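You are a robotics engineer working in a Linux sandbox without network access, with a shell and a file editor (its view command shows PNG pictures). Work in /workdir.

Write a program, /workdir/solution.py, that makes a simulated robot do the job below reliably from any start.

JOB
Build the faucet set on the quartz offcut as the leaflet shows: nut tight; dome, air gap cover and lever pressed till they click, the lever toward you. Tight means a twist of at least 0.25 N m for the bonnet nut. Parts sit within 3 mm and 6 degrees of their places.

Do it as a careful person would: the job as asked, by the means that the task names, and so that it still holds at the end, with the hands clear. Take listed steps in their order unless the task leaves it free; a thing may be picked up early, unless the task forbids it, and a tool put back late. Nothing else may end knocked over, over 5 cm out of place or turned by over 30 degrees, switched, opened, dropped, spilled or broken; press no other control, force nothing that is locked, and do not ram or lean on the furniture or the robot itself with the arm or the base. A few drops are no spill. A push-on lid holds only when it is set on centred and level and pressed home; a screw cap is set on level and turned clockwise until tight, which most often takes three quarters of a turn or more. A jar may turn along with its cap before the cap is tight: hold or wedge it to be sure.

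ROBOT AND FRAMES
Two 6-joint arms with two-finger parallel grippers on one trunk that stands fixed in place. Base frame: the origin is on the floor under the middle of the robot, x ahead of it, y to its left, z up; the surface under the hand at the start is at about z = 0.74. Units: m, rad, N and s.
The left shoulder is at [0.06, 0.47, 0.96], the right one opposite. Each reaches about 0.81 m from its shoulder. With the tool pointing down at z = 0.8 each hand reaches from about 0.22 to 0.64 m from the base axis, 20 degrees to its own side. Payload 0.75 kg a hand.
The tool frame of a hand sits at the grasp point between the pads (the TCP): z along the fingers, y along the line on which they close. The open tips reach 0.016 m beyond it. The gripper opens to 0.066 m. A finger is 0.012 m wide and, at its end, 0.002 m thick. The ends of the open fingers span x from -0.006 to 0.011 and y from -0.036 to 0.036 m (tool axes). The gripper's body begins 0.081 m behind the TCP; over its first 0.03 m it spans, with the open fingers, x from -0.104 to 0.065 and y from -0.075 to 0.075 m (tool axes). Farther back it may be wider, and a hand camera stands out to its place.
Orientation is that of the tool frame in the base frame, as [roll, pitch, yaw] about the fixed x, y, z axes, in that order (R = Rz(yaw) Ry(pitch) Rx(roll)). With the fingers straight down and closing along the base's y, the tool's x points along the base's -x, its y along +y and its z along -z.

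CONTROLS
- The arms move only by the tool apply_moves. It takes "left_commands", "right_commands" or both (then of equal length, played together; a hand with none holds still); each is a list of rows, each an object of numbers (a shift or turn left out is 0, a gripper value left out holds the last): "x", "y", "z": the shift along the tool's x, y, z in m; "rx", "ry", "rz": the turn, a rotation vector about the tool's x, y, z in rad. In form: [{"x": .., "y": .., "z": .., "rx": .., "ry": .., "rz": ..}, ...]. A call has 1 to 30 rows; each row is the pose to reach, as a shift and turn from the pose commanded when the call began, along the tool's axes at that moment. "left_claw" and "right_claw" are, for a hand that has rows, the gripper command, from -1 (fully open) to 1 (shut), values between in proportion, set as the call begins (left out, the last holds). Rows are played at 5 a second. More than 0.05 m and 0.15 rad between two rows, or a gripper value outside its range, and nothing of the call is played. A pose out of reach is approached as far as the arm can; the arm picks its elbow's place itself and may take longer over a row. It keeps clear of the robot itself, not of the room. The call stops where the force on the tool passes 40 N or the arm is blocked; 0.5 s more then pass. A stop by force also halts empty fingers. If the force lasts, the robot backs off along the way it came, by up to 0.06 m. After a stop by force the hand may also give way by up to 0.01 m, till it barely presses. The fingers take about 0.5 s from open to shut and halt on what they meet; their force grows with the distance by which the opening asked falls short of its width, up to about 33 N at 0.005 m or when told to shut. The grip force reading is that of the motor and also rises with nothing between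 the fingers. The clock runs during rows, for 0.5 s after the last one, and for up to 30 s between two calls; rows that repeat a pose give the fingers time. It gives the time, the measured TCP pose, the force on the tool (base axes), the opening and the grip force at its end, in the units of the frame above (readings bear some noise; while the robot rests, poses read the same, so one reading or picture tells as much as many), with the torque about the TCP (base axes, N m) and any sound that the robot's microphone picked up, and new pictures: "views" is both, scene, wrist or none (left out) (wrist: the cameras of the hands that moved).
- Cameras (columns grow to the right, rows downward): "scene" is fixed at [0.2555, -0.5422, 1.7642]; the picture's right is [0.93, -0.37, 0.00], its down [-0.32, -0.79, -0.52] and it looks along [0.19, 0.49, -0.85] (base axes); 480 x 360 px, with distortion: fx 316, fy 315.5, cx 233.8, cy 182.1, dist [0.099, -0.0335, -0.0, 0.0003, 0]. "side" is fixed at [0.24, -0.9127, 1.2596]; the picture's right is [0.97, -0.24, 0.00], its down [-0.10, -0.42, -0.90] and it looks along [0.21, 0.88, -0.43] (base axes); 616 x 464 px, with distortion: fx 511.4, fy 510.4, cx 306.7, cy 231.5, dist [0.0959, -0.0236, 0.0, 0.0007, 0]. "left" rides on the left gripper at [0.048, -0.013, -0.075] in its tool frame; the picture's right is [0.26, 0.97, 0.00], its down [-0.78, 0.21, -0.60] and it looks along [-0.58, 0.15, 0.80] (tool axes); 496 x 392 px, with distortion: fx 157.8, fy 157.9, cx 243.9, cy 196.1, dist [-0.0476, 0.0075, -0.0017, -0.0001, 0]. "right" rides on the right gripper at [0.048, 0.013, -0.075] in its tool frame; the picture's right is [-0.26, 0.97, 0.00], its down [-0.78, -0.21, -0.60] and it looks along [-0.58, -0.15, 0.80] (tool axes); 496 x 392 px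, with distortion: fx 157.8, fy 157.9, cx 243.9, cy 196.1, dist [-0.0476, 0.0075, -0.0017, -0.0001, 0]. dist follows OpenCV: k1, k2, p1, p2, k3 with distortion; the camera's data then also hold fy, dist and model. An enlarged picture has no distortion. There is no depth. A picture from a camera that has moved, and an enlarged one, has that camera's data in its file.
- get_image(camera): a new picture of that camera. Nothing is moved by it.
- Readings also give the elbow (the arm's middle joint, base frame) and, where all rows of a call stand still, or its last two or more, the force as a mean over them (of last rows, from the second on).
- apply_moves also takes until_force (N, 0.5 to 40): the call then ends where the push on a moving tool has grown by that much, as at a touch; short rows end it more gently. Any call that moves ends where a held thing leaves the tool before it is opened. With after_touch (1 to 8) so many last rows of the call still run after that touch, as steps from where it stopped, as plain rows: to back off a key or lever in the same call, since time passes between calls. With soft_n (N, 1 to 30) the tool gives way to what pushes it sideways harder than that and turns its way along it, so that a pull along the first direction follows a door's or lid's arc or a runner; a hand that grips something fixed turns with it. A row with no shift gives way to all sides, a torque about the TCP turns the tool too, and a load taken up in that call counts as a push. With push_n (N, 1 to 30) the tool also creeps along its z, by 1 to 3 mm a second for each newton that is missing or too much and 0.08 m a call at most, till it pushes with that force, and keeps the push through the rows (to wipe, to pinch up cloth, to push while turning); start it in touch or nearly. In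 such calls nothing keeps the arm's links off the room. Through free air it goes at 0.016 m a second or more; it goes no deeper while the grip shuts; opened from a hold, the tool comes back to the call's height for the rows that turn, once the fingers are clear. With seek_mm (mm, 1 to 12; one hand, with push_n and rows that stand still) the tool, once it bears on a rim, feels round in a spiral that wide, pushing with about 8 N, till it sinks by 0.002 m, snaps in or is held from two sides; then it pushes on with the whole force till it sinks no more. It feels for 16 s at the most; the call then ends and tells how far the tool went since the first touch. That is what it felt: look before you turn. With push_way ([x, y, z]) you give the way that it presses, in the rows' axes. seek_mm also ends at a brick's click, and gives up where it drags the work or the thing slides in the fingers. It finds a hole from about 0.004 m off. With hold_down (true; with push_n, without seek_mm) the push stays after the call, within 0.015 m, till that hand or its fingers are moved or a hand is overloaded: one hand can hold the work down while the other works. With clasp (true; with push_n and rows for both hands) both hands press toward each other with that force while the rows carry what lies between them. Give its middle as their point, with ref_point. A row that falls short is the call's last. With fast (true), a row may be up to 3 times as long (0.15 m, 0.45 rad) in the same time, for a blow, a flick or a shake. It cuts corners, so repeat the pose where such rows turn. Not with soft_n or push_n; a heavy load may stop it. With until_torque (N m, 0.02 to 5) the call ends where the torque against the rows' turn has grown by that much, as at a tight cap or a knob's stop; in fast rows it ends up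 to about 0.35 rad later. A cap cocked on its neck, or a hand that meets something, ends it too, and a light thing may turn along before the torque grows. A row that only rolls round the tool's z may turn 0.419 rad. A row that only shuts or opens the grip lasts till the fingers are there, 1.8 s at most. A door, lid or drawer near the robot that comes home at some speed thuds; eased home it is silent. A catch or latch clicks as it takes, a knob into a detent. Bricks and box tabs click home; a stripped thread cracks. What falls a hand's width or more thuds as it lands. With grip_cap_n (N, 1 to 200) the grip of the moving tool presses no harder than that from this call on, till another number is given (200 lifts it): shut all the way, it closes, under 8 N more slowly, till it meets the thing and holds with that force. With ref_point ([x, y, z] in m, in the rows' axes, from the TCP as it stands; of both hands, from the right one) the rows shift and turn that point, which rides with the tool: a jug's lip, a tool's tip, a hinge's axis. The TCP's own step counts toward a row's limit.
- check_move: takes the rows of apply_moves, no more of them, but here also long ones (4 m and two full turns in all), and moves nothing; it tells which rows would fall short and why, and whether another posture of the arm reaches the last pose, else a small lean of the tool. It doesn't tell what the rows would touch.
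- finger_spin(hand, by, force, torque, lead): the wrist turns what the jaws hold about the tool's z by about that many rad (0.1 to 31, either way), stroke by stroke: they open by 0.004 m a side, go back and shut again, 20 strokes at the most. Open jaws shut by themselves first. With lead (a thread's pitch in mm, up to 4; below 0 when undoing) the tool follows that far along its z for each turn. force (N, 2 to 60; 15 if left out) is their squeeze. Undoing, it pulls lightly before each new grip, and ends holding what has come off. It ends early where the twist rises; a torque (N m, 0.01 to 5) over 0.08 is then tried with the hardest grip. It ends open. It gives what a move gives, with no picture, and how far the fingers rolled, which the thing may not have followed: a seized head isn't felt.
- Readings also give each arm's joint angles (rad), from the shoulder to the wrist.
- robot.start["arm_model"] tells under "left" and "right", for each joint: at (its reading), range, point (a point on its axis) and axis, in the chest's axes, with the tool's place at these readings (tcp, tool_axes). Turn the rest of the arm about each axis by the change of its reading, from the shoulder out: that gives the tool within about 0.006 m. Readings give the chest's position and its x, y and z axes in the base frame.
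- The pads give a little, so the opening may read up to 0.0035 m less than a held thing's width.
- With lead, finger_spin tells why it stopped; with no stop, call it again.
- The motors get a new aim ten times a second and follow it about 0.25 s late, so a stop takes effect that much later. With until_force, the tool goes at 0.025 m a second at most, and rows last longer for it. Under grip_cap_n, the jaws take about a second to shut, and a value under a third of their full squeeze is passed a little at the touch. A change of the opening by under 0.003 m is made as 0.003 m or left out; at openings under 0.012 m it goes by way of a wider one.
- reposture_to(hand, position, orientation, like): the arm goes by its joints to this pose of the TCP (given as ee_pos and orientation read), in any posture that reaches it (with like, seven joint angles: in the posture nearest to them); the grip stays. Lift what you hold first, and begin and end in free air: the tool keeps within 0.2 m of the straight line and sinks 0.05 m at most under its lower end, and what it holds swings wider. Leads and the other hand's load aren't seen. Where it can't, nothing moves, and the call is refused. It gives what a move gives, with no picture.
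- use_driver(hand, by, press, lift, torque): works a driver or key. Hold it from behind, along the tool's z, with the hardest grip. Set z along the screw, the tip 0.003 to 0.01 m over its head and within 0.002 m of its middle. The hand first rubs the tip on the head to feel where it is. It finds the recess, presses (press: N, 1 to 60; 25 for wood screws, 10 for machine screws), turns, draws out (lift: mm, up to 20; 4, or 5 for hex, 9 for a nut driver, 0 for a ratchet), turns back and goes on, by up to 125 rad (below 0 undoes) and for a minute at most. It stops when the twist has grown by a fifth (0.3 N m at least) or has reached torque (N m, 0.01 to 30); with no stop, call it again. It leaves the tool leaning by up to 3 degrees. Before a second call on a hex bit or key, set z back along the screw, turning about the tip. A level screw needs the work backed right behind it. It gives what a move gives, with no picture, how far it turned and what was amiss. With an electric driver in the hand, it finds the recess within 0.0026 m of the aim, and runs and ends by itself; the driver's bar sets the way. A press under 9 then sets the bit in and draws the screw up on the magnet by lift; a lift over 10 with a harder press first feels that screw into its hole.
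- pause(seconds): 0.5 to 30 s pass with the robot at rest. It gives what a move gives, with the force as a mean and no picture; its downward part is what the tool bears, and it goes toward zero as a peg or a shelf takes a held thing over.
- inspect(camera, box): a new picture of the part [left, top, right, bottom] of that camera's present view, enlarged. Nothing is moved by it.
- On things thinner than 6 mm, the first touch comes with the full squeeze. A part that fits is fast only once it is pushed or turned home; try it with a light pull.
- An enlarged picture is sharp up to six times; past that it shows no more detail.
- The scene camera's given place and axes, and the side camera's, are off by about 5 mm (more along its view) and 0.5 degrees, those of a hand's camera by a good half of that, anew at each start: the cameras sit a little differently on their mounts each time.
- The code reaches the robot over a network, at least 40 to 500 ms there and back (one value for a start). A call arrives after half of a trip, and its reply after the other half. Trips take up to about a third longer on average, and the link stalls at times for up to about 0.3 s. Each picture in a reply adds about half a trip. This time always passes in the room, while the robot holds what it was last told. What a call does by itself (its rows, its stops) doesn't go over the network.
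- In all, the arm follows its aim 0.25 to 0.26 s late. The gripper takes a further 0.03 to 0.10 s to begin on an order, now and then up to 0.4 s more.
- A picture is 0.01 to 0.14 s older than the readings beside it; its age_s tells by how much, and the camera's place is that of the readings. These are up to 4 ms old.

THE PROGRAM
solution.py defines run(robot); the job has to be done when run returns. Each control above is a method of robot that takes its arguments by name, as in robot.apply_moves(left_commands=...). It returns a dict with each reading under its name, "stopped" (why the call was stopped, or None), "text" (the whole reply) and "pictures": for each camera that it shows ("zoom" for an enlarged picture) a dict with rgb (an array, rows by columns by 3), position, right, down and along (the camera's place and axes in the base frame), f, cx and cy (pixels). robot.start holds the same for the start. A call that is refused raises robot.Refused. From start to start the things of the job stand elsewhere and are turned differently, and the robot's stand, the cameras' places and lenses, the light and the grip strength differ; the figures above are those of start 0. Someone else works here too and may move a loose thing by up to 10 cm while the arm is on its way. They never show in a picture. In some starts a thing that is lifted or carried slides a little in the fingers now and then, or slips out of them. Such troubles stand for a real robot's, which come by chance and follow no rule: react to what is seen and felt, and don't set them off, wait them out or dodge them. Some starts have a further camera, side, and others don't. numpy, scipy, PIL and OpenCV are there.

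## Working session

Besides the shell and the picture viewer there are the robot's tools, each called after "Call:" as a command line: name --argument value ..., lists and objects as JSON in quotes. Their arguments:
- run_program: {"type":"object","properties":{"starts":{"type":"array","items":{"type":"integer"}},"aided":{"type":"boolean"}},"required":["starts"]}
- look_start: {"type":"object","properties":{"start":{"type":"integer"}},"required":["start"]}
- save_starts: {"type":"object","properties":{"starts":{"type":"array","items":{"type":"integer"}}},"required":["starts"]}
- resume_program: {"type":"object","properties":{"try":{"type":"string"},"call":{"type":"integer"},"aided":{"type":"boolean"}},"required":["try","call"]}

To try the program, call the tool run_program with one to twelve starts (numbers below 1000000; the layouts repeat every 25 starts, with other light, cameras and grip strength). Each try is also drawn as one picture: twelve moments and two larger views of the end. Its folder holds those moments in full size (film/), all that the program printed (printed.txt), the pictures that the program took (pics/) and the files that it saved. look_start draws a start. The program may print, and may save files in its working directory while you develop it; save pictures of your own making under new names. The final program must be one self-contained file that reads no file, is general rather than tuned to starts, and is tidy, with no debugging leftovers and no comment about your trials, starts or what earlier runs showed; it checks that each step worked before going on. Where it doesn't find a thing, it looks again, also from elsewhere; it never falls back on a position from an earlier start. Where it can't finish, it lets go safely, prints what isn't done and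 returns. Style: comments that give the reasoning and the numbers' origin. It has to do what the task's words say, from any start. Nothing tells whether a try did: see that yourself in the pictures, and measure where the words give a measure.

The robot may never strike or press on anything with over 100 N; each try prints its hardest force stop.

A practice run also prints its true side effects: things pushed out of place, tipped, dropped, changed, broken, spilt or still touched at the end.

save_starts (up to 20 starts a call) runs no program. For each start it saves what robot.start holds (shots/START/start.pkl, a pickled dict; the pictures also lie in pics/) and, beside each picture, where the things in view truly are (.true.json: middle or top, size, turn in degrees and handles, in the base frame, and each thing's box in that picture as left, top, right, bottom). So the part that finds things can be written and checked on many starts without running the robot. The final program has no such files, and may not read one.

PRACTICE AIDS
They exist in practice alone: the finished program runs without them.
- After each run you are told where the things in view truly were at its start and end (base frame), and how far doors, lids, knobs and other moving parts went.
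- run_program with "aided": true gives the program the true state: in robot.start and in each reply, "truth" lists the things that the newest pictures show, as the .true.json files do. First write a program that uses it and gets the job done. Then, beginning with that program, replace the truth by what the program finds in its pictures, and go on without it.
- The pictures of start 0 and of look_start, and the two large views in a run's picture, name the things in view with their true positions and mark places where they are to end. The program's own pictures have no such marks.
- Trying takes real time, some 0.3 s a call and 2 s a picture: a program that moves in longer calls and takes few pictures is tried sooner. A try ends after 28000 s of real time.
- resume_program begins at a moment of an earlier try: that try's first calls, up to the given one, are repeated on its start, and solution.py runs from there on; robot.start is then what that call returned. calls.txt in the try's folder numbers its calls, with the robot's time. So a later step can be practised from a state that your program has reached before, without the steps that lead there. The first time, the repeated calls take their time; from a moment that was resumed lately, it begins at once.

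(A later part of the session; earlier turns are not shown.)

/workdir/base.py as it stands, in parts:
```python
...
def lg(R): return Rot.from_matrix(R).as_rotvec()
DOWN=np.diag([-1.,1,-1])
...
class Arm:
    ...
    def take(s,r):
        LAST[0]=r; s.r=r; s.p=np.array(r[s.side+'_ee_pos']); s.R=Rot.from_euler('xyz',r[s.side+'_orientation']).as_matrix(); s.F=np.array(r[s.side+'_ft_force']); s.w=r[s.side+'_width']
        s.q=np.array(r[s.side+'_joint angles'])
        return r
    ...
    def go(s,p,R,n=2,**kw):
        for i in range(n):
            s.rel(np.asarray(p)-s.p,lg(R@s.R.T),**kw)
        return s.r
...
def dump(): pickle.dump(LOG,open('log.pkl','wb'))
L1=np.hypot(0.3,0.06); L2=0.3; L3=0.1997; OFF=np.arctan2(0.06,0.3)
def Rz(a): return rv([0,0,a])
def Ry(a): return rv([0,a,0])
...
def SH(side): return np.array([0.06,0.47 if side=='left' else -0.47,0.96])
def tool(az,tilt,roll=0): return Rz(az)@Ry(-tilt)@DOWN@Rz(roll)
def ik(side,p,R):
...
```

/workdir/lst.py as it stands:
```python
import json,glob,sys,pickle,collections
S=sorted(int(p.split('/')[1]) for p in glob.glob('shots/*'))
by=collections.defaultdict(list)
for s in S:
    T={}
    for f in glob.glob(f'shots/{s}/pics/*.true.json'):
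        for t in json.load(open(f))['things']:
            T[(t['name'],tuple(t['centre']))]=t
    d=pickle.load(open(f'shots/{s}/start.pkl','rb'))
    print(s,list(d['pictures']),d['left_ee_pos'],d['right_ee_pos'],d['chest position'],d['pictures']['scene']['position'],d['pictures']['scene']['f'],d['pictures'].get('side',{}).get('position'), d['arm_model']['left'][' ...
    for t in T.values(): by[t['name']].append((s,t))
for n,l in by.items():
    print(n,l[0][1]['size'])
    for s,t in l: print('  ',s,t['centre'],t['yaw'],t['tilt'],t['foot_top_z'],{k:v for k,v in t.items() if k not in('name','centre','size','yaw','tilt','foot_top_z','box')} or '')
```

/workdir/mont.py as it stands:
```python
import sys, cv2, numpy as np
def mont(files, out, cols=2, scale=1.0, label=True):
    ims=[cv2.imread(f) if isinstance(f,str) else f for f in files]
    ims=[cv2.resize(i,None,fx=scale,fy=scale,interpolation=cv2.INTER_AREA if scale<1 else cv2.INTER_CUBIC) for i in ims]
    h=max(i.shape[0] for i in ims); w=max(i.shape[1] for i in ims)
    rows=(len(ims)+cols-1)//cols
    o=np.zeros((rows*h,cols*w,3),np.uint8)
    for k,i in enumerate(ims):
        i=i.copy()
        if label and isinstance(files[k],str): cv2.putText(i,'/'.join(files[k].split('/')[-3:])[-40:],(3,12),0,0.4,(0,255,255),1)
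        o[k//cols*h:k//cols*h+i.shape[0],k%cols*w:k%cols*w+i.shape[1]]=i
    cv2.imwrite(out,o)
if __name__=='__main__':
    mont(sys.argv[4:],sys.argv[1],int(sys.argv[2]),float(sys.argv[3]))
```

Call:
run_program --starts '[2,3,4,10]' --aided true

```text
start 2: the program ran to its end; ended at 5 s after 14 calls; force stops 0; side effects: none; picture: runs/006_start2/film.png
truly, at the start (base frame, m): base ring middle [0.45, 0.2, 0.764], turned -90.0 degrees; bearing ring middle [0.45, 0.285, 0.762], turned -90.0 degrees; swivel spout middle [0.595, 0.283, 0.795], turned 180.0 degrees; bearing ring middle [0.45, 0.37, 0.762], turned -90.0 degrees; faucet cartridge middle [0.428, -0.115, 0.788], turned -16.0 degrees; soap pump middle [0.596, -0.379, 0.762], turned 29.0 degrees; bonnet nut middle [0.456, -0.227, 0.764], turned 144.0 degrees; dome cover middle [0.415, -0.451, 0.759], turned 101.0 degrees; faucet lever middle [0.605, -0.245, 0.77], turned 73.0 degrees; air gap cover middle [0.665, -0.369, 0.778], turned 103.0 degrees; quartz offcut middle [0.525, -0.015, 0.817], turned -90.0 degrees; faucet kit board middle [0.535, -0.015, 0.769], turned -90.0 degrees
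truly, at the end (base frame, m): base ring middle [0.45, 0.2, 0.764], turned -90.0 degrees; bearing ring middle [0.45, 0.285, 0.762], turned -90.0 degrees; swivel spout middle [0.595, 0.283, 0.795], turned 180.0 degrees; bearing ring middle [0.45, 0.37, 0.762], turned -90.0 degrees; faucet cartridge middle [0.428, -0.115, 0.788], turned -16.0 degrees; soap pump middle [0.596, -0.379, 0.762], turned 29.0 degrees; bonnet nut middle [0.456, -0.227, 0.764], turned 144.0 degrees; dome cover middle [0.415, -0.451, 0.759], turned 101.0 degrees; faucet lever middle [0.605, -0.245, 0.77], turned 73.0 degrees; air gap cover middle [0.665, -0.369, 0.778], turned 103.0 degrees; polishing cloth middle [0.499, 0.525, 0.766], its own corners [[0.557, 0.601, 0.744], [0.515, 0.505, 0.742], [0.404, 0.599, 0.744], [0.6, 0.477, 0.751]], 21% lying open; purple t-shirt middle [0.487, -0.608, 0.784], its own corners (two of the hem, then the upper outer ends) [[0.495, -0.702, 0.743], [0.469, -0.598, 0.742], [0.616, -0.689, 0.752], [0.428, -0.677, 0.741]], the middle of its top edge [0.519, -0.498, 0.745], 12% lying open

start 3: the program ran to its end; ended at 14 s after 14 calls; force stops 0; side effects: none; picture: runs/006_start3/film.png
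truly, at the start (base frame, m): base ring middle [0.45, 0.2, 0.764], turned -90.0 degrees; bearing ring middle [0.45, 0.285, 0.762], turned -90.0 degrees; swivel spout middle [0.684, 0.267, 0.771], turned -114.0 degrees; bearing ring middle [0.45, 0.37, 0.762], turned -90.0 degrees; faucet cartridge middle [0.411, -0.157, 0.788], turned -70.0 degrees; soap pump middle [0.651, -0.448, 0.758], turned 80.0 degrees; bonnet nut middle [0.364, -0.259, 0.761], turned 76.0 degrees; dome cover middle [0.413, -0.366, 0.759], turned -157.0 degrees; faucet lever middle [0.638, -0.238, 0.772], turned 40.0 degrees; air gap cover middle [0.544, -0.425, 0.778], turned 95.0 degrees; quartz offcut middle [0.525, -0.015, 0.817], turned -90.0 degrees; faucet kit board middle [0.535, -0.015, 0.769], turned -90.0 degrees
truly, at the end (base frame, m): base ring middle [0.45, 0.2, 0.764], turned -90.0 degrees; bearing ring middle [0.45, 0.285, 0.762], turned -90.0 degrees; swivel spout middle [0.684, 0.267, 0.771], turned -114.0 degrees; bearing ring middle [0.45, 0.37, 0.762], turned -90.0 degrees; faucet cartridge middle [0.411, -0.157, 0.788], turned -70.0 degrees; soap pump middle [0.651, -0.448, 0.758], turned 80.0 degrees; bonnet nut middle [0.364, -0.259, 0.761], turned 76.0 degrees; dome cover middle [0.413, -0.366, 0.759], turned -157.0 degrees; faucet lever middle [0.638, -0.238, 0.772], turned 40.0 degrees; air gap cover middle [0.544, -0.425, 0.778], turned 95.0 degrees; polishing cloth middle [0.499, 0.525, 0.766], its own corners [[0.557, 0.601, 0.744], [0.515, 0.505, 0.742], [0.404, 0.599, 0.744], [0.6, 0.477, 0.751]], 21% lying open; purple t-shirt middle [0.487, -0.608, 0.784], its own corners (two of the hem, then the upper outer ends) [[0.495, -0.702, 0.743], [0.469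, -0.598, 0.742], [0.616, -0.689, 0.752], [0.428, -0.677, 0.741]], the middle of its top edge [0.519, -0.498, 0.745], 12% lying open

start 4: the program ran to its end; ended at 6 s after 14 calls; force stops 0; side effects: none; picture: runs/006_start4/film.png
truly, at the start (base frame, m): base ring middle [0.45, 0.2, 0.764], turned -90.0 degrees; bearing ring middle [0.45, 0.285, 0.762], turned -90.0 degrees; swivel spout middle [0.595, 0.283, 0.795], turned 180.0 degrees; bearing ring middle [0.45, 0.37, 0.762], turned -90.0 degrees; faucet cartridge middle [0.295, -0.268, 0.756], turned -84.0 degrees; soap pump middle [0.666, -0.304, 0.757], turned 128.0 degrees; bonnet nut middle [0.42, -0.141, 0.764], turned 98.0 degrees; dome cover middle [0.469, -0.428, 0.759], turned -52.0 degrees; faucet lever middle [0.605, -0.23, 0.775], turned -90.0 degrees; air gap cover middle [0.64, -0.369, 0.778], turned 12.0 degrees; quartz offcut middle [0.525, -0.015, 0.817], turned -90.0 degrees; faucet kit board middle [0.535, -0.015, 0.769], turned -90.0 degrees
truly, at the end (base frame, m): base ring middle [0.45, 0.2, 0.764], turned -90.0 degrees; bearing ring middle [0.45, 0.285, 0.762], turned -90.0 degrees; swivel spout middle [0.595, 0.283, 0.795], turned 180.0 degrees; bearing ring middle [0.45, 0.37, 0.762], turned -90.0 degrees; faucet cartridge middle [0.295, -0.268, 0.756], turned -84.0 degrees; soap pump middle [0.666, -0.304, 0.757], turned 128.0 degrees; bonnet nut middle [0.42, -0.141, 0.764], turned 98.0 degrees; dome cover middle [0.469, -0.428, 0.759], turned -52.0 degrees; faucet lever middle [0.605, -0.23, 0.775], turned -90.0 degrees; air gap cover middle [0.64, -0.369, 0.778], turned 12.0 degrees; polishing cloth middle [0.499, 0.525, 0.766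], its own corners [[0.557, 0.601, 0.744], [0.515, 0.505, 0.742], [0.404, 0.599, 0.744], [0.6, 0.477, 0.751]], 21% lying open; purple t-shirt middle [0.487, -0.608, 0.784], its own corners (two of the hem, then the upper outer ends) [[0.495, -0.702, 0.743], [0.469, -0.598, 0.742], [0.616, -0.689, 0.752], [0.428, -0.677, 0.741]], the middle of its top edge [0.519, -0.498, 0.745], 12% lying open

start 10: the program ran to its end; ended at 6 s after 14 calls; force stops 0; side effects: none; picture: runs/006_start10/film.png
truly, at the start (base frame, m): base ring middle [0.45, 0.2, 0.764], turned -90.0 degrees; bearing ring middle [0.45, 0.285, 0.762], turned -90.0 degrees; swivel spout middle [0.652, 0.267, 0.778], turned -3.0 degrees; bearing ring middle [0.45, 0.37, 0.762], turned -90.0 degrees; faucet cartridge middle [0.399, -0.128, 0.788], turned -146.0 degrees; soap pump middle [0.507, -0.32, 0.762], turned -138.0 degrees; bonnet nut middle [0.368, -0.279, 0.762], turned -86.0 degrees; dome cover middle [0.398, -0.446, 0.759], turned 50.0 degrees; faucet lever middle [0.605, -0.23, 0.775], turned -90.0 degrees; air gap cover middle [0.602, -0.492, 0.763], turned 179.0 degrees; quartz offcut middle [0.525, -0.015, 0.817], turned -90.0 degrees; faucet kit board middle [0.535, -0.015, 0.769], turned -90.0 degrees
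truly, at the end (base frame, m): base ring middle [0.45, 0.2, 0.764], turned -90.0 degrees; bearing ring middle [0.45, 0.285, 0.762], turned -90.0 degrees; swivel spout middle [0.652, 0.267, 0.778], turned -3.0 degrees; bearing ring middle [0.45, 0.37, 0.762], turned -90.0 degrees; faucet cartridge middle [0.399, -0.128, 0.788], turned -146.0 degrees; soap pump middle [0.507, -0.32, 0.762], turned -138.0 degrees; bonnet nut middle [0.368, -0.279, 0.762], turned -86.0 degrees; dome cover middle [0.398, -0.446, 0.759], turned 50.0 degrees; faucet lever middle [0.605, -0.23, 0.775], turned -90.0 degrees; air gap cover middle [0.602, -0.492, 0.763], turned 179.0 degrees; polishing cloth middle [0.499, 0.525, 0.766], its own corners [[0.557, 0.601, 0.744], [0.515, 0.505, 0.742], [0.404, 0.599, 0.744], [0.6, 0.477, 0.751]], 21% lying open; purple t-shirt middle [0.487, -0.608, 0.784], its own corners (two of the hem, then the upper outer ends) [[0.495, -0.702, 0.743], [0.469, -0.598, 0.742], [0.616, -0.689, 0.752], [0.428, -0.677, 0.741]], the middle of its top edge [0.519, -0.498, 0.745], 12% lying open
```

```bash
cd /workdir; cat runs/006_start3/calls.txt | head -4; python3 - <<'EOF'
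import pickle,cv2
from mont import mont
ims=[]
for s,names in [(2,['swivel spout','body','base ring','bearing ring']),(3,['swivel spout','body','faucet lever','air gap cover','soap pump','dome cover','bonnet nut','faucet cartridge'])]:
    L=pickle.load(open(f'runs/006_start{s}/log.pkl','rb'))
    for n in names:
        p=[p for p in L if p['tag']==n][0]
        im=cv2.cvtColor(p['rgb'],cv2.COLOR_RGB2BGR); cv2.putText(im,f"{s} {n} {p['f']:.0f}",(3,14),0,0.5,(0,255,255),1); ims.append(im)
mont(ims,'v/a.png',4,0.8)
EOF
```

```text
1 2.4 s apply_moves
2 4.6 s apply_moves
3 5.1 s inspect
4 5.9 s inspect
```

View /workdir/v/a.png

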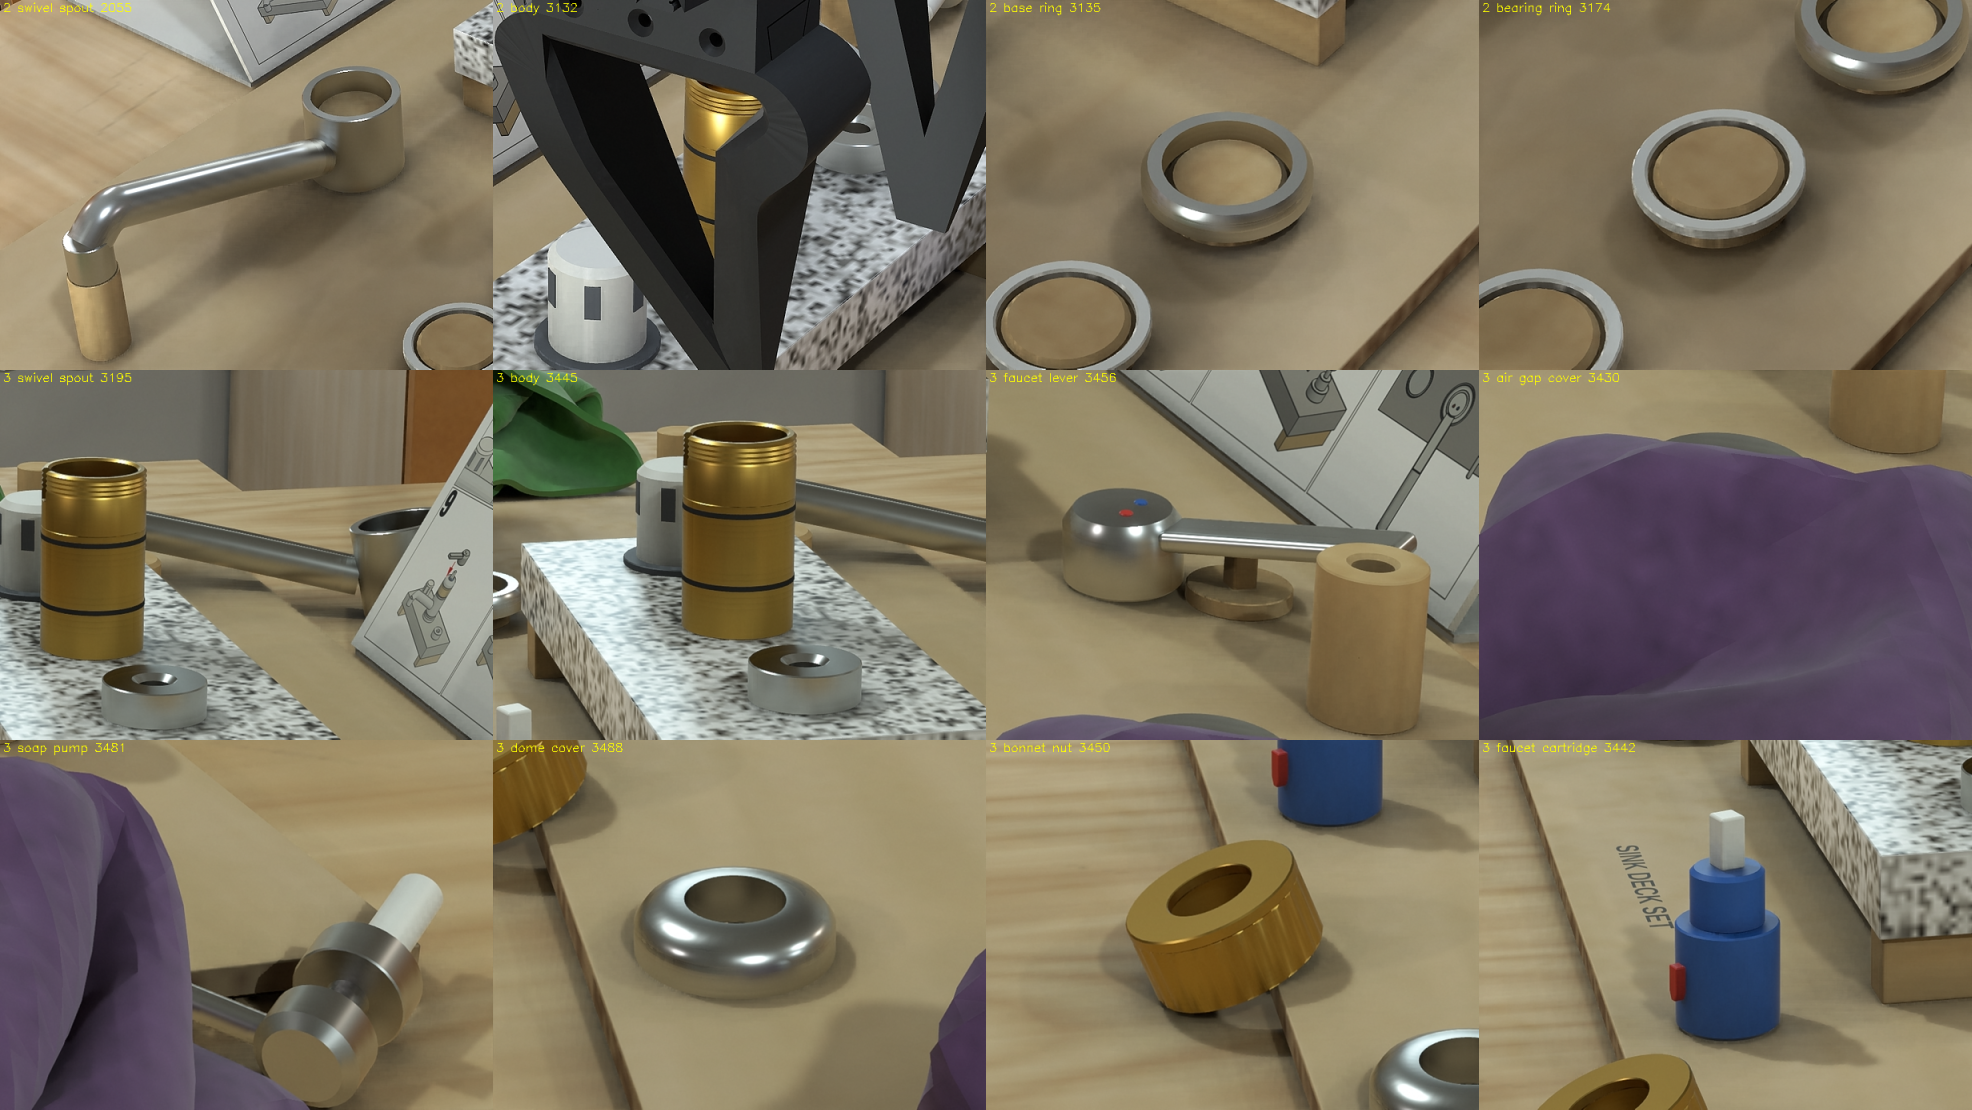

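Call:
save_starts --starts '[12,13,14,15,16,17,18,19]'

```text
shots/12: start.pkl, pics/000_scene.true.json, pics/000_right.true.json, pics/000_left.true.json, pics/000_side.true.json
shots/13: start.pkl, pics/000_scene.true.json, pics/000_right.true.json, pics/000_left.true.json, pics/000_side.true.json
shots/14: start.pkl, pics/000_scene.true.json, pics/000_right.true.json, pics/000_left.true.json, pics/000_side.true.json
shots/15: start.pkl, pics/000_scene.true.json, pics/000_right.true.json, pics/000_left.true.json, pics/000_side.true.json
shots/16: start.pkl, pics/000_scene.true.json, pics/000_right.true.json, pics/000_left.true.json, pics/000_side.true.json
shots/17: start.pkl, pics/000_scene.true.json, pics/000_right.true.json, pics/000_left.true.json, pics/000_side.true.json
shots/18: start.pkl, pics/000_scene.true.json, pics/000_right.true.json, pics/000_left.true.json, pics/000_side.true.json
shots/19: start.pkl, pics/000_scene.true.json, pics/000_right.true.json, pics/000_left.true.json, pics/000_side.true.json
```

```bash
cd /workdir; python3 lst.py | awk '/^[a-z]/{skip=($1=="base"||$1=="bearing"||$3=="board"); if(!skip)print; next} /^[0-9]/{if($1>11)print $1,$2,$3,$4,$5; next} {if($1>11&&!skip)print}'; python3 mont.py v/a.png 4 1 $(for i in 12 13 14 15 16 17 18 19; do echo shots/$i/pics/000_scene.png; done)
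```

```text
12 ['scene', 'right', 'left', 'side']
13 ['scene', 'right', 'left', 'side']
14 ['scene', 'right', 'left', 'side']
15 ['scene', 'right', 'left', 'side']
16 ['scene', 'right', 'left', 'side']
17 ['scene', 'right', 'left', 'side']
18 ['scene', 'right', 'left', 'side']
19 ['scene', 'right', 'left', 'side']
swivel spout [0.054, 0.22, 0.086]
   12 [0.635, 0.331, 0.778] -173.0 16 [0.705, 0.851] 
   13 [0.688, 0.231, 0.784] -79.0 1 [0.74, 0.828] 
   14 [0.629, 0.314, 0.778] -105.0 16 [0.707, 0.849] 
   15 [0.627, 0.324, 0.773] 71.0 21 [0.693, 0.853] 
   16 [0.65, 0.157, 0.778] 170.0 16 [0.705, 0.851] 
   17 [0.654, 0.321, 0.773] 132.0 20 [0.695, 0.851] 
   18 [0.595, 0.283, 0.795] 180.0 0 [0.752, 0.838] 
   19 [0.557, 0.349, 0.773] 166.0 20 [0.695, 0.851] 
faucet cartridge [0.035, 0.038, 0.073]
   12 [0.309, -0.024, 0.759] 93.0 90 [0.733, 0.784] 
   13 [0.389, -0.07, 0.788] -13.0 0 [0.752, 0.825] 
   14 [0.412, -0.193, 0.788] -123.0 0 [0.752, 0.825] 
   15 [0.39, -0.038, 0.788] 69.0 0 [0.752, 0.825] 
   16 [0.381, -0.189, 0.788] 110.0 0 [0.752, 0.825] 
   17 [0.478, -0.199, 0.788] -172.0 0 [0.752, 0.825] 
   18 [0.394, -0.024, 0.788] -94.0 0 [0.752, 0.825] 
   19 [0.387, -0.026, 0.788] 100.0 0 [0.752, 0.825] 
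soap pump [0.026, 0.082, 0.09]
   12 [0.676, -0.276, 0.762] -17.0 91 [0.742, 0.781] 
   13 [0.585, -0.447, 0.755] -109.0 43 [0.694, 0.817] 
   14 [0.534, -0.317, 0.762] 102.0 92 [0.742, 0.781] 
   15 [0.691, -0.374, 0.762] -130.0 92 [0.742, 0.781] 
   16 [0.626, -0.363, 0.764] -124.0 92 [0.748, 0.78] 
   17 [0.566, -0.316, 0.762] 23.0 92 [0.742, 0.781] 
   18 [0.506, -0.373, 0.762] 110.0 92 [0.742, 0.781] 
   19 [0.59, -0.327, 0.762] -49.0 92 [0.742, 0.781] 
bonnet nut [0.053, 0.053, 0.024]
   12 [0.363, -0.252, 0.761] 98.0 20 [0.739, 0.782] 
   13 [0.384, -0.16, 0.764] -159.0 0 [0.752, 0.776] 
   14 [0.392, -0.108, 0.764] -5.0 0 [0.752, 0.776] 
   15 [0.397, -0.295, 0.764] 25.0 0 [0.752, 0.776] 
   16 [0.482, -0.386, 0.764] -169.0 0 [0.752, 0.776] 
   17 [0.36, -0.287, 0.76] 34.0 19 [0.737, 0.783] 
   18 [0.406, -0.111, 0.764] -72.0 0 [0.752, 0.776] 
   19 [0.392, -0.132, 0.764] 150.0 0 [0.752, 0.776] 
dome cover [0.052, 0.052, 0.014]
   12 [0.475, -0.408, 0.758] 153.0 28 [0.736, 0.781] 
   13 [0.436, -0.362, 0.759] -173.0 0 [0.752, 0.766] 
   14 [0.379, -0.362, 0.759] -171.0 0 [0.752, 0.766] 
   15 [0.477, -0.396, 0.759] -86.0 0 [0.752, 0.766] 
   16 [0.404, -0.541, 0.759] -176.0 0 [0.752, 0.766] 
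   17 [0.494, -0.422, 0.759] -72.0 0 [0.752, 0.766] 
   18 [0.44, -0.391, 0.759] 27.0 0 [0.752, 0.766] 
   19 [0.361, -0.358, 0.755] -80.0 18 [0.739, 0.771] 
faucet lever [0.039, 0.117, 0.035]
   12 [0.605, -0.18, 0.775] -90.0 2 [0.754, 0.795] 
   13 [0.568, -0.267, 0.77] 5.0 0 [0.752, 0.787] 
   14 [0.605, -0.23, 0.775] -90.0 2 [0.754, 0.795] 
   15 [0.589, -0.23, 0.77] -3.0 0 [0.752, 0.787] 
   16 [0.651, -0.256, 0.77] 10.0 0 [0.752, 0.787] 
   17 [0.605, -0.23, 0.775] -90.0 2 [0.754, 0.795] 
   18 [0.605, -0.23, 0.775] -90.0 2 [0.754, 0.795] 
   19 [0.56, -0.217, 0.77] 99.0 0 [0.752, 0.787] 
air gap cover [0.045, 0.045, 0.052]
   12 [0.609, -0.383, 0.778] -78.0 0 [0.752, 0.804] 
   13 [0.737, -0.292, 0.762] 90.0 90 [0.734, 0.789] 
   14 [0.544, -0.433, 0.778] 178.0 0 [0.752, 0.804] 
   15 [0.615, -0.441, 0.778] -115.0 0 [0.752, 0.804] 
   16 [0.622, -0.592, 0.763] -170.0 90 [0.74, 0.785] 
   17 [0.582, -0.385, 0.778] 87.0 0 [0.752, 0.804] 
   18 [0.637, -0.392, 0.778] -27.0 0 [0.752, 0.804] 
   19 [0.542, -0.383, 0.778] 94.0 0 [0.752, 0.804] 
quartz offcut [0.28, 0.12, 0.131]
   12 [0.525, 0.035, 0.817] -90.0 0 [0.752, 0.883] 
   13 [0.525, -0.015, 0.817] -90.0 0 [0.752, 0.883] 
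   14 [0.525, -0.015, 0.817] -90.0 0 [0.752, 0.883] 
   15 [0.525, -0.015, 0.817] -90.0 0 [0.752, 0.883] 
   16 [0.525, -0.115, 0.817] -90.0 0 [0.752, 0.883] 
   17 [0.525, -0.015, 0.817] -90.0 0 [0.752, 0.883] 
   18 [0.525, -0.015, 0.817] -90.0 0 [0.752, 0.883] 
   19 [0.525, -0.015, 0.817] -90.0 0 [0.752, 0.883] 
```

View /workdir/v/a.png

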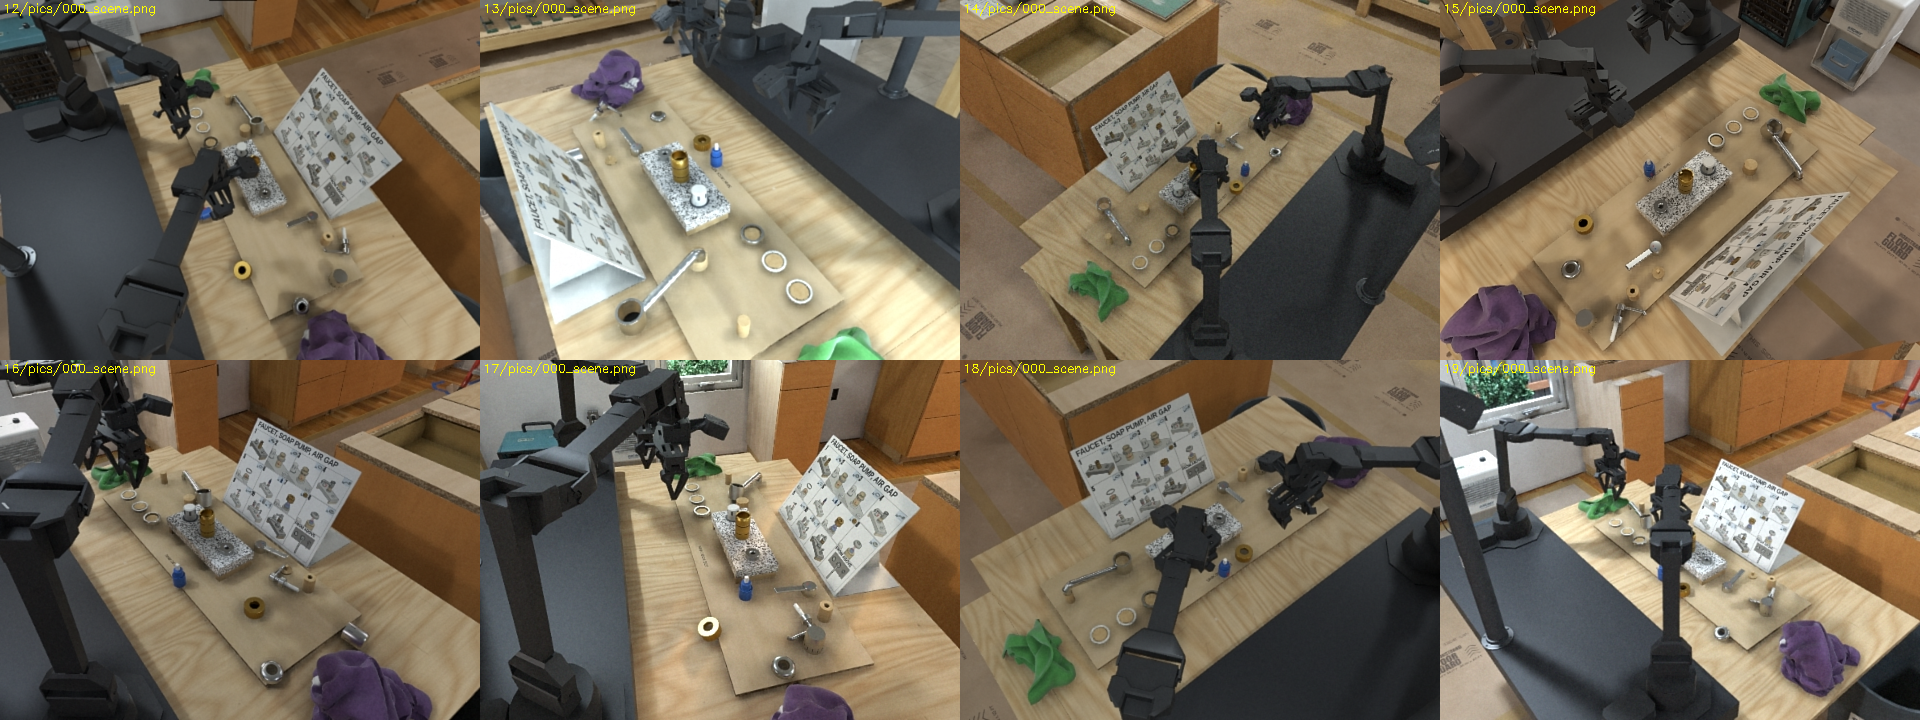

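```bash
cd /workdir; cat >> base.py <<'EOF'
def fk(side,q):
    s=-1 if side=='left' else 1
    A=Rz(s*q[0]); up=q[1]+OFF; R1=A@Ry(up); R2=A@Ry(q[1]+q[3])
    R=R2@Rz(s*q[4])@Ry(q[5])@Rz(s*q[6])
    return SH(side)+L1*R1[:,2]+L2*R2[:,2]+L3*R[:,2],R
def jac(side,q):
    p,R=fk(side,q); J=np.zeros((6,7))
    for j in range(7):
        d=np.zeros(7); d[j]=1e-6; p2,R2=fk(side,q+d); J[:3,j]=(p2-p)/1e-6; J[3:,j]=lg(R2@R.T)/1e-6
    return J
EOF
cat base.py > solution.py; cat >> solution.py <<'EOF'
def run(robot):
    np.set_printoptions(precision=4,suppress=True,linewidth=200)
    L=Arm(robot,'left'); R=Arm(robot,'right')
    print(robot.check_move(left_commands=[dict(z=0.001)]))
    print(robot.check_move(left_commands=[dict(x=-0.5)]))
    D=[]
    L.go([0.3,0.35,1.0],DOWN,n=1)
    def cmd(A,qs,tag,**kw):
        rows=[]
        for q in qs:
            p,Rm=fk(A.side,q); rows.append(dict(zip(('x','y','z','rx','ry','rz'),map(float,np.r_[A.cR.T@(p-A.cp),lg(A.cR.T@Rm)]))))
        r=A.take(robot.apply_moves(**{A.side+'_commands':rows},**kw)); A.cp,A.cR=p,Rm; A.cq=qs[-1]
        D.append((A.side,tag,A.cq.copy(),{k:v for k,v in r.items() if k not in('pictures','truth')}))
    def line(A,q,n,tag,hold=0): cmd(A,[A.cq+(q-A.cq)*(k+1)/n for k in range(n)]+[q]*hold,tag)
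    for A,p,Rm in [(R,[0.48,-0.06,0.95],tool(0.78,0.5)),(R,[0.40,-0.3,0.88],tool(0.1,0.0)),(L,[0.5,0.03,0.95],tool(-0.78,0.6))]:
        if A is L: R.go([0.3,-0.35,1.0],DOWN,n=1)
        A.go(p,Rm,n=1)
        r=A.take(robot.reposture_to(hand=A.side,position=p,orientation=list(Rot.from_matrix(Rm).as_euler('xyz')))); print(r['text'][-700:])
        A.cp,A.cR=np.array(p),Rm; A.cq=ik(A.side,p,Rm)[0]; q0=A.cq.copy()
        D.append((A.side,'rep',A.cq.copy(),{k:v for k,v in r.items() if k not in('pictures','truth')}))
        for j in (0,1,3,4,5,6):
            for a in (0.05,-0.05,0):
                q=q0.copy(); q[j]+=a; line(A,q,2,f'j{j} {a}')
        a=np.array([1,1,0,-1,1,1,1])
        line(A,q0+0.06*a,2,'all+'); line(A,q0+0.06*a,3,'hold'); line(A,q0+0.06*a,15,'hold')
        for k in (0.055,0.05,0.045,0.04,0.035,0.03,0.02,0.01,0.0,-0.002,-0.004): line(A,q0+k*a,1,f'all{k}')
        line(A,q0-0.06*a,12,'slow-'); line(A,q0,1,'fast+')
        print(robot.check_move(**{A.side+'_commands':[dict(z=0.001)]}), A.cp)
    pickle.dump(D,open('sys.pkl','wb'))
EOF
```

```text
(no output)
```

Call:
run_program --starts '[2]'

```text
start 2: the program ran to its end; ended at 119 s after 115 calls; force stops 0; side effects: none; picture: runs/008_start2/film.png
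truly, at the start (base frame, m): base ring middle [0.45, 0.2, 0.764], turned -90.0 degrees; bearing ring middle [0.45, 0.285, 0.762], turned -90.0 degrees; swivel spout middle [0.595, 0.283, 0.795], turned 180.0 degrees; bearing ring middle [0.45, 0.37, 0.762], turned -90.0 degrees; faucet cartridge middle [0.428, -0.115, 0.788], turned -16.0 degrees; soap pump middle [0.596, -0.379, 0.762], turned 29.0 degrees; bonnet nut middle [0.456, -0.227, 0.764], turned 144.0 degrees; dome cover middle [0.415, -0.451, 0.759], turned 101.0 degrees; faucet lever middle [0.605, -0.245, 0.77], turned 73.0 degrees; air gap cover middle [0.665, -0.369, 0.778], turned 103.0 degrees; quartz offcut middle [0.525, -0.015, 0.817], turned -90.0 degrees; faucet kit board middle [0.535, -0.015, 0.769], turned -90.0 degrees
truly, at the end (base frame, m): base ring middle [0.45, 0.2, 0.764], turned -90.0 degrees; bearing ring middle [0.45, 0.285, 0.762], turned -90.0 degrees; swivel spout middle [0.595, 0.283, 0.795], turned 180.0 degrees; bearing ring middle [0.45, 0.37, 0.762], turned -90.0 degrees; faucet cartridge middle [0.428, -0.115, 0.788], turned -16.0 degrees; soap pump middle [0.596, -0.379, 0.762], turned 29.0 degrees; bonnet nut middle [0.456, -0.227, 0.764], turned 144.0 degrees; dome cover middle [0.415, -0.451, 0.759], turned 101.0 degrees; faucet lever middle [0.605, -0.245, 0.77], turned 73.0 degrees; air gap cover middle [0.665, -0.369, 0.778], turned 103.0 degrees; quartz offcut middle [0.525, -0.015, 0.817], turned -90.0 degrees; faucet kit board middle [0.535, -0.015, 0.769], turned -90.0 degrees; faucet leaflet middle [0.805, -0.04, 0.873], turned -90.0 degrees; purple t-shirt middle [0.487, -0.608, 0.784], its own corners (two of the hem, then the upper outer ends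) [[0.495, -0.702, 0.743], [0.469, -0.598, 0.742], [0.616, -0.689, 0.752], [0.428, -0.677, 0.741]], the middle of its top edge [0.519, -0.498, 0.745], 12% lying open
osture reaches the last pose from here)', 'pictures': {}}
clock: 4.8
left_ee_pos: [0.2978, 0.3476, 1.0]
left_orientation: [-3.136, 0.0, -3.14]
left_ft_force: [6.1, -4.3, 2.7]
left_moment: [0.13, 0.07, 0.11]
left_width: 0.0661
left_gripper_force: 0.0
left_joint angles: [0.471, -0.281, 0.0, 2.07, 0.005, 1.351, 0.471]
left_elbow: [0.0369, 0.482, 1.2649]
right_ee_pos: [0.4766, -0.0604, 0.9415]
right_orientation: [-3.141, 0.48, -2.36]
right_ft_force: [-3.7, -2.7, 1.8]
right_moment: [0.07, 0.08, -0.12]
right_width: 0.0661
right_gripper_force: 0.0
right_joint angles: [0.775, 0.52, 0.0, 1.293, 0.005, 0.848, -0.01]
right_elbow: [0.2031, -0.3288, 1.191]
chest position: [0.0001, -0.0, 0.96]
chest axes: [[1.0, 0.0, 0.0], [0.0, 1.0, 0.0], [0.0, 0.0, 1.0]]
{'stopped': None, 'text': 'every row is in reach', 'every row is in reach': '', 'pictures': {}} [ 0.48 -0.06  0.95]
: 43.4
left_ee_pos: [0.2967, 0.3492, 0.9996]
left_orientation: [-3.137, 0.0, -3.138]
left_ft_force: [1.1, -0.7, 0.3]
left_moment: [0.04, 0.04, 0.05]
left_width: 0.0661
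left_gripper_force: 0.0
left_joint angles: [0.468, -0.286, 0.0, 2.077, 0.005, 1.349, 0.469]
left_elbow: [0.0361, 0.4821, 1.2649]
right_ee_pos: [0.3968, -0.2992, 0.8742]
right_orientation: [-3.14, -0.019, -3.042]
right_ft_force: [1.8, 1.2, -0.8]
right_moment: [0.09, -0.04, -0.04]
right_width: 0.0661
right_gripper_force: 0.1
right_joint angles: [0.468, 0.243, 0.0, 1.904, 0.005, 1.016, 0.363]
right_elbow: [0.1762, -0.4121, 1.2371]
chest position: [0.0001, -0.0, 0.96]
chest axes: [[1.0, 0.0, 0.0], [0.0, 1.0, 0.0], [0.0, 0.0, 1.0]]
{'stopped': None, 'text': 'every row is in reach', 'every row is in reach': '', 'pictures': {}} [ 0.4  -0.3   0.88]
k: 83.8
left_ee_pos: [0.4992, 0.0364, 0.9369]
left_orientation: [-3.141, 0.574, 2.365]
left_ft_force: [-6.9, 9.1, -0.6]
left_moment: [-0.01, -0.02, -0.11]
left_width: 0.0661
left_gripper_force: 0.1
left_joint angles: [0.78, 0.593, 0.0, 1.215, -0.002, 0.757, 0.002]
left_elbow: [0.2139, 0.3171, 1.1751]
right_ee_pos: [0.3014, -0.3467, 0.9973]
right_orientation: [3.135, 0.002, 3.142]
right_ft_force: [6.1, 2.9, 1.2]
right_moment: [-0.07, 0.02, 0.09]
right_width: 0.0661
right_gripper_force: 0.0
right_joint angles: [0.468, -0.269, 0.0, 2.066, 0.007, 1.339, 0.464]
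right_elbow: [0.0401, -0.48, 1.2648]
chest position: [0.0001, -0.0, 0.96]
chest axes: [[1.0, 0.0, 0.0], [0.0, 1.0, 0.0], [0.0, 0.0, 1.0]]
{'stopped': None, 'text': 'every row is in reach', 'every row is in reach': '', 'pictures': {}} [0.5  0.03 0.95]
```

```bash
cd /workdir; head -2 runs/008_start2/printed.txt; cat > t.py <<'EOF'
from base import *
np.set_printoptions(precision=2,suppress=True,linewidth=200,floatmode='fixed',sign=' ')
D=pickle.load(open('runs/008_start2/sys.pkl','rb'))
ix=[0,1,3,4,5,6]
E=[];T=[]
for n,(s,tag,cq,r) in enumerate(D):
    q=np.array(r[s+'_joint angles']); p=np.array(r[s+'_ee_pos']); R=Rot.from_euler('xyz',r[s+'_orientation']).as_matrix()
    W=np.r_[r[s+'_ft_force'],r[s+'_moment']]; tau=(jac(s,q).T@W)[ix]
    e=(cq-q)[ix]*1000; E.append(e); T.append(tau)
    if n<35 or 54<=n<70: print(f'{tag:9s}',' '.join(f'{x:6.1f}' for x in e),'|',' '.join(f'{x:5.2f}' for x in tau),'|',((fk(s,q)[0]-p)*1000).round(1))
E=np.array(E);T=np.array(T)
for a,b in[(0,35),(35,70),(70,105)]:
  for j in range(6):
    A=np.c_[T[a:b,j],np.ones(b-a)]; c=np.linalg.lstsq(A,E[a:b,j],rcond=None)[0]; print(a,j,c,(A@c-E[a:b,j]).std().round(2), E[a:b,j].min().round(1),E[a:b,j].max().round(1))
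EOF
python3 t.py
```

```text
{'stopped': None, 'text': 'every row is in reach', 'every row is in reach': '', 'pictures': {}}
{'stopped': None, 'text': 'left hand would fall short: row 1 (row 1: the arm is stretched; short by 0.354 m and 0.0 rad; no clear posture reaches the last pose from here)', 'left hand would fall short': 'row 1 (row 1: the arm is stretched; short by 0.354 m and 0.0 rad; no clear posture reaches the last pose from here)', 'pictures': {}}
rep         -2.9   -9.9   -6.2    0.1   -3.3   -0.4 |  0.27 -0.96  0.45  0.23  0.64  0.16 | [ 0.60  0.10  0.00]
j0 0.05      2.1  -14.9   -5.2    3.1   -8.3   -0.4 | -0.05  0.79  3.59  0.02  2.31  0.01 | [ 0.50 -0.00 -0.10]
j0 -0.05     3.1  -14.9   -6.2    3.1  -10.3    1.6 |  0.19  0.86  3.56  0.09  2.27  0.09 | [ 0.10  0.50 -0.40]
j0 0         1.1  -16.9   -3.2    2.1  -14.3   -0.4 | -0.21  0.40  3.40 -0.11  2.33 -0.09 | [ 0.30 -0.30 -0.10]
j1 0.05      1.1  -11.9   -3.2   -1.9   -1.3   -0.4 |  0.19 -1.75 -0.59  0.07  0.11  0.04 | [ 0.30 -0.10 -0.40]
j1 -0.05     1.1  -38.9   -3.2    0.1   -3.3   -0.4 | -0.64  1.23 -1.22 -0.19 -1.34  0.01 | [ 0.50 -0.00 -0.20]
j1 0         1.1   -9.9   -3.2   -1.9   -1.3   -0.4 |  0.19 -2.17 -1.12  0.05 -0.17 -0.02 | [ 0.20  0.20 -0.60]
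j3 0.05      1.1   -9.9    1.8   -1.9   -3.3   -0.4 |  0.47 -2.01 -1.79  0.12 -0.71  0.02 | [ 0.50  0.20  0.20]
j3 -0.05     1.1  -11.9  -13.2    0.1   -5.3   -0.4 |  0.18  0.32  2.41  0.05  1.76  0.01 | [ 0.40  0.20 -0.10]
j3 0         1.1  -13.9   -5.2    3.1   -3.3   -0.4 |  0.42 -1.54 -1.89  0.09 -0.86  0.00 | [-0.00  0.10 -1.20]
j4 0.05      1.1  -13.9   -5.2   10.1   -1.3   -0.4 | -0.08 -1.90 -2.45 -0.10 -1.10 -0.08 | [ 0.10  0.10 -0.60]
j4 -0.05     1.1  -13.9   -5.2   -4.9   -5.3    1.6 | -0.06 -0.73  0.22  0.05  0.45  0.04 | [ 0.30  0.10 -0.50]
j4 0         1.1  -13.9   -5.2    7.1   -5.3    1.6 | -0.12 -0.94 -0.58 -0.16 -0.09 -0.06 | [ 0.20  0.20 -0.50]
j5 0.05      1.1  -13.9   -6.2   -3.9    0.7    1.6 | -0.13 -1.25 -1.74 -0.01 -0.87  0.03 | [ 0.10 -0.10 -0.60]
j5 -0.05     1.1  -13.9   -6.2   -1.9   -8.3   -0.4 |  0.27 -1.09 -1.53  0.04 -0.68  0.04 | [ 0.70  0.50  0.40]
j5 0         1.1  -13.9  -10.2    5.1   -0.3    1.6 | -1.00 -0.43 -0.62 -0.32 -0.38 -0.07 | [ 0.40  0.30 -0.20]
j6 0.05      1.1  -13.9  -10.2    0.1   -0.3    6.6 | -0.81 -0.41  0.69 -0.26  0.58 -0.08 | [ 0.10  0.20 -0.30]
j6 -0.05     1.1  -13.9  -10.2    0.1   -1.3   -8.4 |  0.14 -0.22  0.71  0.19  0.55  0.12 | [ 0.30  0.40 -0.20]
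j6 0         1.1  -13.9  -10.2    0.1   -7.3   13.6 | -0.45  0.17  1.60 -0.30  1.07 -0.17 | [ 0.40  0.00 -0.20]
all+         1.1   -8.9  -19.2    6.1    0.7    5.6 | -0.60  0.83  3.54 -0.46  2.38 -0.19 | [ 0.30  0.40 -0.00]
hold         1.1   -8.9  -17.2    6.1   -1.3    4.6 |  0.20  0.50  3.46 -0.20  2.42 -0.19 | [ 0.00  0.30  0.40]
hold         1.1  -10.9  -16.2    6.1   -1.3    4.6 |  0.15  0.79  3.07 -0.15  2.00 -0.14 | [ 0.20 -0.20 -0.70]
all0.055    -1.9  -15.9   -9.2   -2.9   -9.3   -0.4 |  0.47  0.82  3.58  0.05  2.39  0.02 | [ 0.60 -0.10 -0.10]
all0.05     -4.9  -20.9   -4.2   -0.9   -6.3   -4.4 |  0.60  0.21  0.56  0.34  0.29  0.19 | [ 0.40  0.20 -0.00]
all0.045    -2.9  -25.9   -1.2   -3.9   -4.3   -3.4 |  0.48 -0.94 -1.81  0.34 -1.03  0.16 | [ 0.10 -0.30 -0.60]
all0.04     -2.9  -30.9    3.8   -3.9   -7.3   -1.4 |  0.31 -0.35 -2.21  0.30 -1.46  0.18 | [ 0.30 -0.20 -0.60]
all0.035    -4.9  -35.9   -1.2    2.1   -1.3   -3.4 |  0.33  0.22 -3.31  0.24 -2.48  0.12 | [ 0.30  0.40 -0.20]
all0.03     -0.9  -38.9    1.8   -4.9   -6.3   -1.4 | -0.74 -0.05 -3.75 -0.12 -2.84  0.08 | [ 0.50  0.30  0.10]
all0.02     -3.9  -34.9   -2.2    1.1   -6.3   -7.4 |  0.61  0.39 -3.29  0.34 -2.50  0.17 | [ 0.30  0.10  0.30]
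all0.01     -2.9  -34.9   -4.2   -1.9   -4.3   -0.4 |  0.21 -0.11 -3.44  0.22 -2.45  0.13 | [ 0.50 -0.30  0.00]
all0.0      -4.9  -35.9   -3.2    0.1   -5.3   -3.4 |  0.04  0.71 -3.24  0.19 -2.55  0.18 | [ 0.10  0.00 -0.40]
all-0.002   -2.9  -37.9   -1.2   -1.9   -7.3   -2.4 |  0.67  0.83 -1.24  0.25 -1.24  0.11 | [ 0.40 -0.60 -0.60]
all-0.004   -1.9  -38.9   -1.2   -1.9   -5.3    1.6 | -0.24 -0.13 -3.50  0.02 -2.47  0.05 | [ 0.30  0.00 -1.10]
slow-       -6.9  -36.9    4.8    4.1   -7.3  -11.4 |  0.43  0.02 -3.23  0.19 -2.22  0.12 | [ 0.20  0.70  0.40]
fast+        1.1   -6.9  -15.2    2.1   -5.3   15.6 |  0.07  1.21  4.03 -0.21  2.49 -0.15 | [ 0.30  0.40  0.00]
all+         1.6  -10.5  -13.4    6.0    1.5    6.6 | -0.06  0.58  3.14 -0.27  1.78 -0.13 | [ 0.20 -0.40 -0.60]
hold         1.6  -10.5  -11.4    4.0    1.5    4.6 |  0.33  0.52  3.06 -0.10  1.75 -0.14 | [ 0.30 -0.10 -0.20]
hold        -0.4  -11.5  -10.4    4.0    1.5    4.6 | -0.06  0.62  2.77 -0.29  1.49 -0.14 | [-0.30  0.50 -0.50]
all0.055    -5.4  -16.5   -5.4   -1.0   -5.5   -0.4 |  0.30  0.11  1.36  0.14  0.84  0.06 | [-0.60  0.30 -0.40]
all0.05     -6.4  -21.5   -0.4   -1.0   -8.5   -5.4 |  0.01  0.36  0.67  0.22  0.34  0.17 | [-0.30  0.30 -0.40]
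all0.045    -2.4  -25.5    3.6   -2.0   -2.5   -3.4 | -0.15  0.05 -2.07  0.14 -1.39  0.11 | [ 0.30 -0.20 -0.10]
all0.04     -4.4  -30.5    1.6   -2.0   -2.5   -6.4 | -0.04 -0.04 -3.05  0.26 -1.94  0.16 | [ 0.40 -0.10 -0.10]
all0.035    -5.4  -29.5    0.6   -2.0   -0.5   -2.4 |  0.19  0.18 -2.61  0.31 -1.74  0.13 | [ 0.30  0.50  0.10]
all0.03     -5.4  -29.5    0.6   -1.0    1.5   -4.4 | -0.01  0.05 -3.28  0.14 -2.14  0.08 | [ 0.50  0.50  0.00]
all0.02     -5.4  -29.5    2.6   -4.0   -3.5   -0.4 |  0.26  0.03 -2.83  0.34 -1.83  0.17 | [-0.00  0.30 -0.30]
all0.01     -6.4  -25.5   -5.4   -2.0    3.5   -5.4 |  0.22  0.05 -2.76  0.21 -1.78  0.09 | [ 0.10  0.20 -0.20]
all0.0      -2.4  -28.5   -0.4   -7.0    0.5    2.6 |  0.11 -0.12 -3.48  0.26 -2.18  0.17 | [ 0.40  0.60 -0.10]
all-0.002   -4.4  -25.5   -2.4    1.0   -1.5    0.6 |  0.11  0.02 -2.99  0.01 -1.90 -0.08 | [-0.10  0.40 -0.20]
all-0.004   -4.4  -25.5   -1.4   -1.0   -3.5   -1.4 |  0.52  0.36 -2.11  0.26 -1.61 -0.00 | [ 0.30  0.30 -0.30]
slow-       -3.4  -27.5    1.6   -2.0   -8.5   -0.4 |  0.47  0.41 -2.70  0.17 -1.82 -0.01 | [ 0.40 -0.00 -0.10]
fast+        2.6   -5.5  -12.4    3.0   -4.5    5.6 |  0.40  0.79  3.18 -0.04  1.68 -0.16 | [ 0.40  0.50  0.30]
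0 0 [-2.65 -0.41] 2.22 -6.9 3.1
0 1 [ -3.47 -20.71] 10.41 -38.9 -6.9
0 2 [-1.65 -6.08] 3.81 -19.2 4.8
0 3 [-7.97  0.87] 3.25 -4.9 10.1
0 4 [-0.24 -4.62] 3.33 -14.3 0.7
0 5 [-33.91   1.11] 3.3 -11.4 15.6
35 0 [-5.41 -0.77] 2.89 -6.4 5.6
35 1 [ -4.49 -16.97] 7.79 -30.5 -3.5
35 2 [-1.91 -3.73] 3.34 -19.4 3.6
35 3 [-9.88  0.24] 2.51 -7.0 6.0
35 4 [-0.37 -2.97] 3.18 -9.5 3.5
35 5 [-28.36   0.07] 3.91 -9.4 15.6
70 0 [-5.00 -0.33] 3.52 -6.4 6.6
70 1 [ -0.61 -20.82] 12.05 -46.8 -4.8
70 2 [-2.44 -8.41] 6.25 -29.6 4.4
70 3 [-12.37   0.22] 3.11 -7.4 8.6
70 4 [ 0.67 -3.36] 5.32 -12.0 7.0
70 5 [-21.50   0.63] 4.38 -12.7 11.3
```

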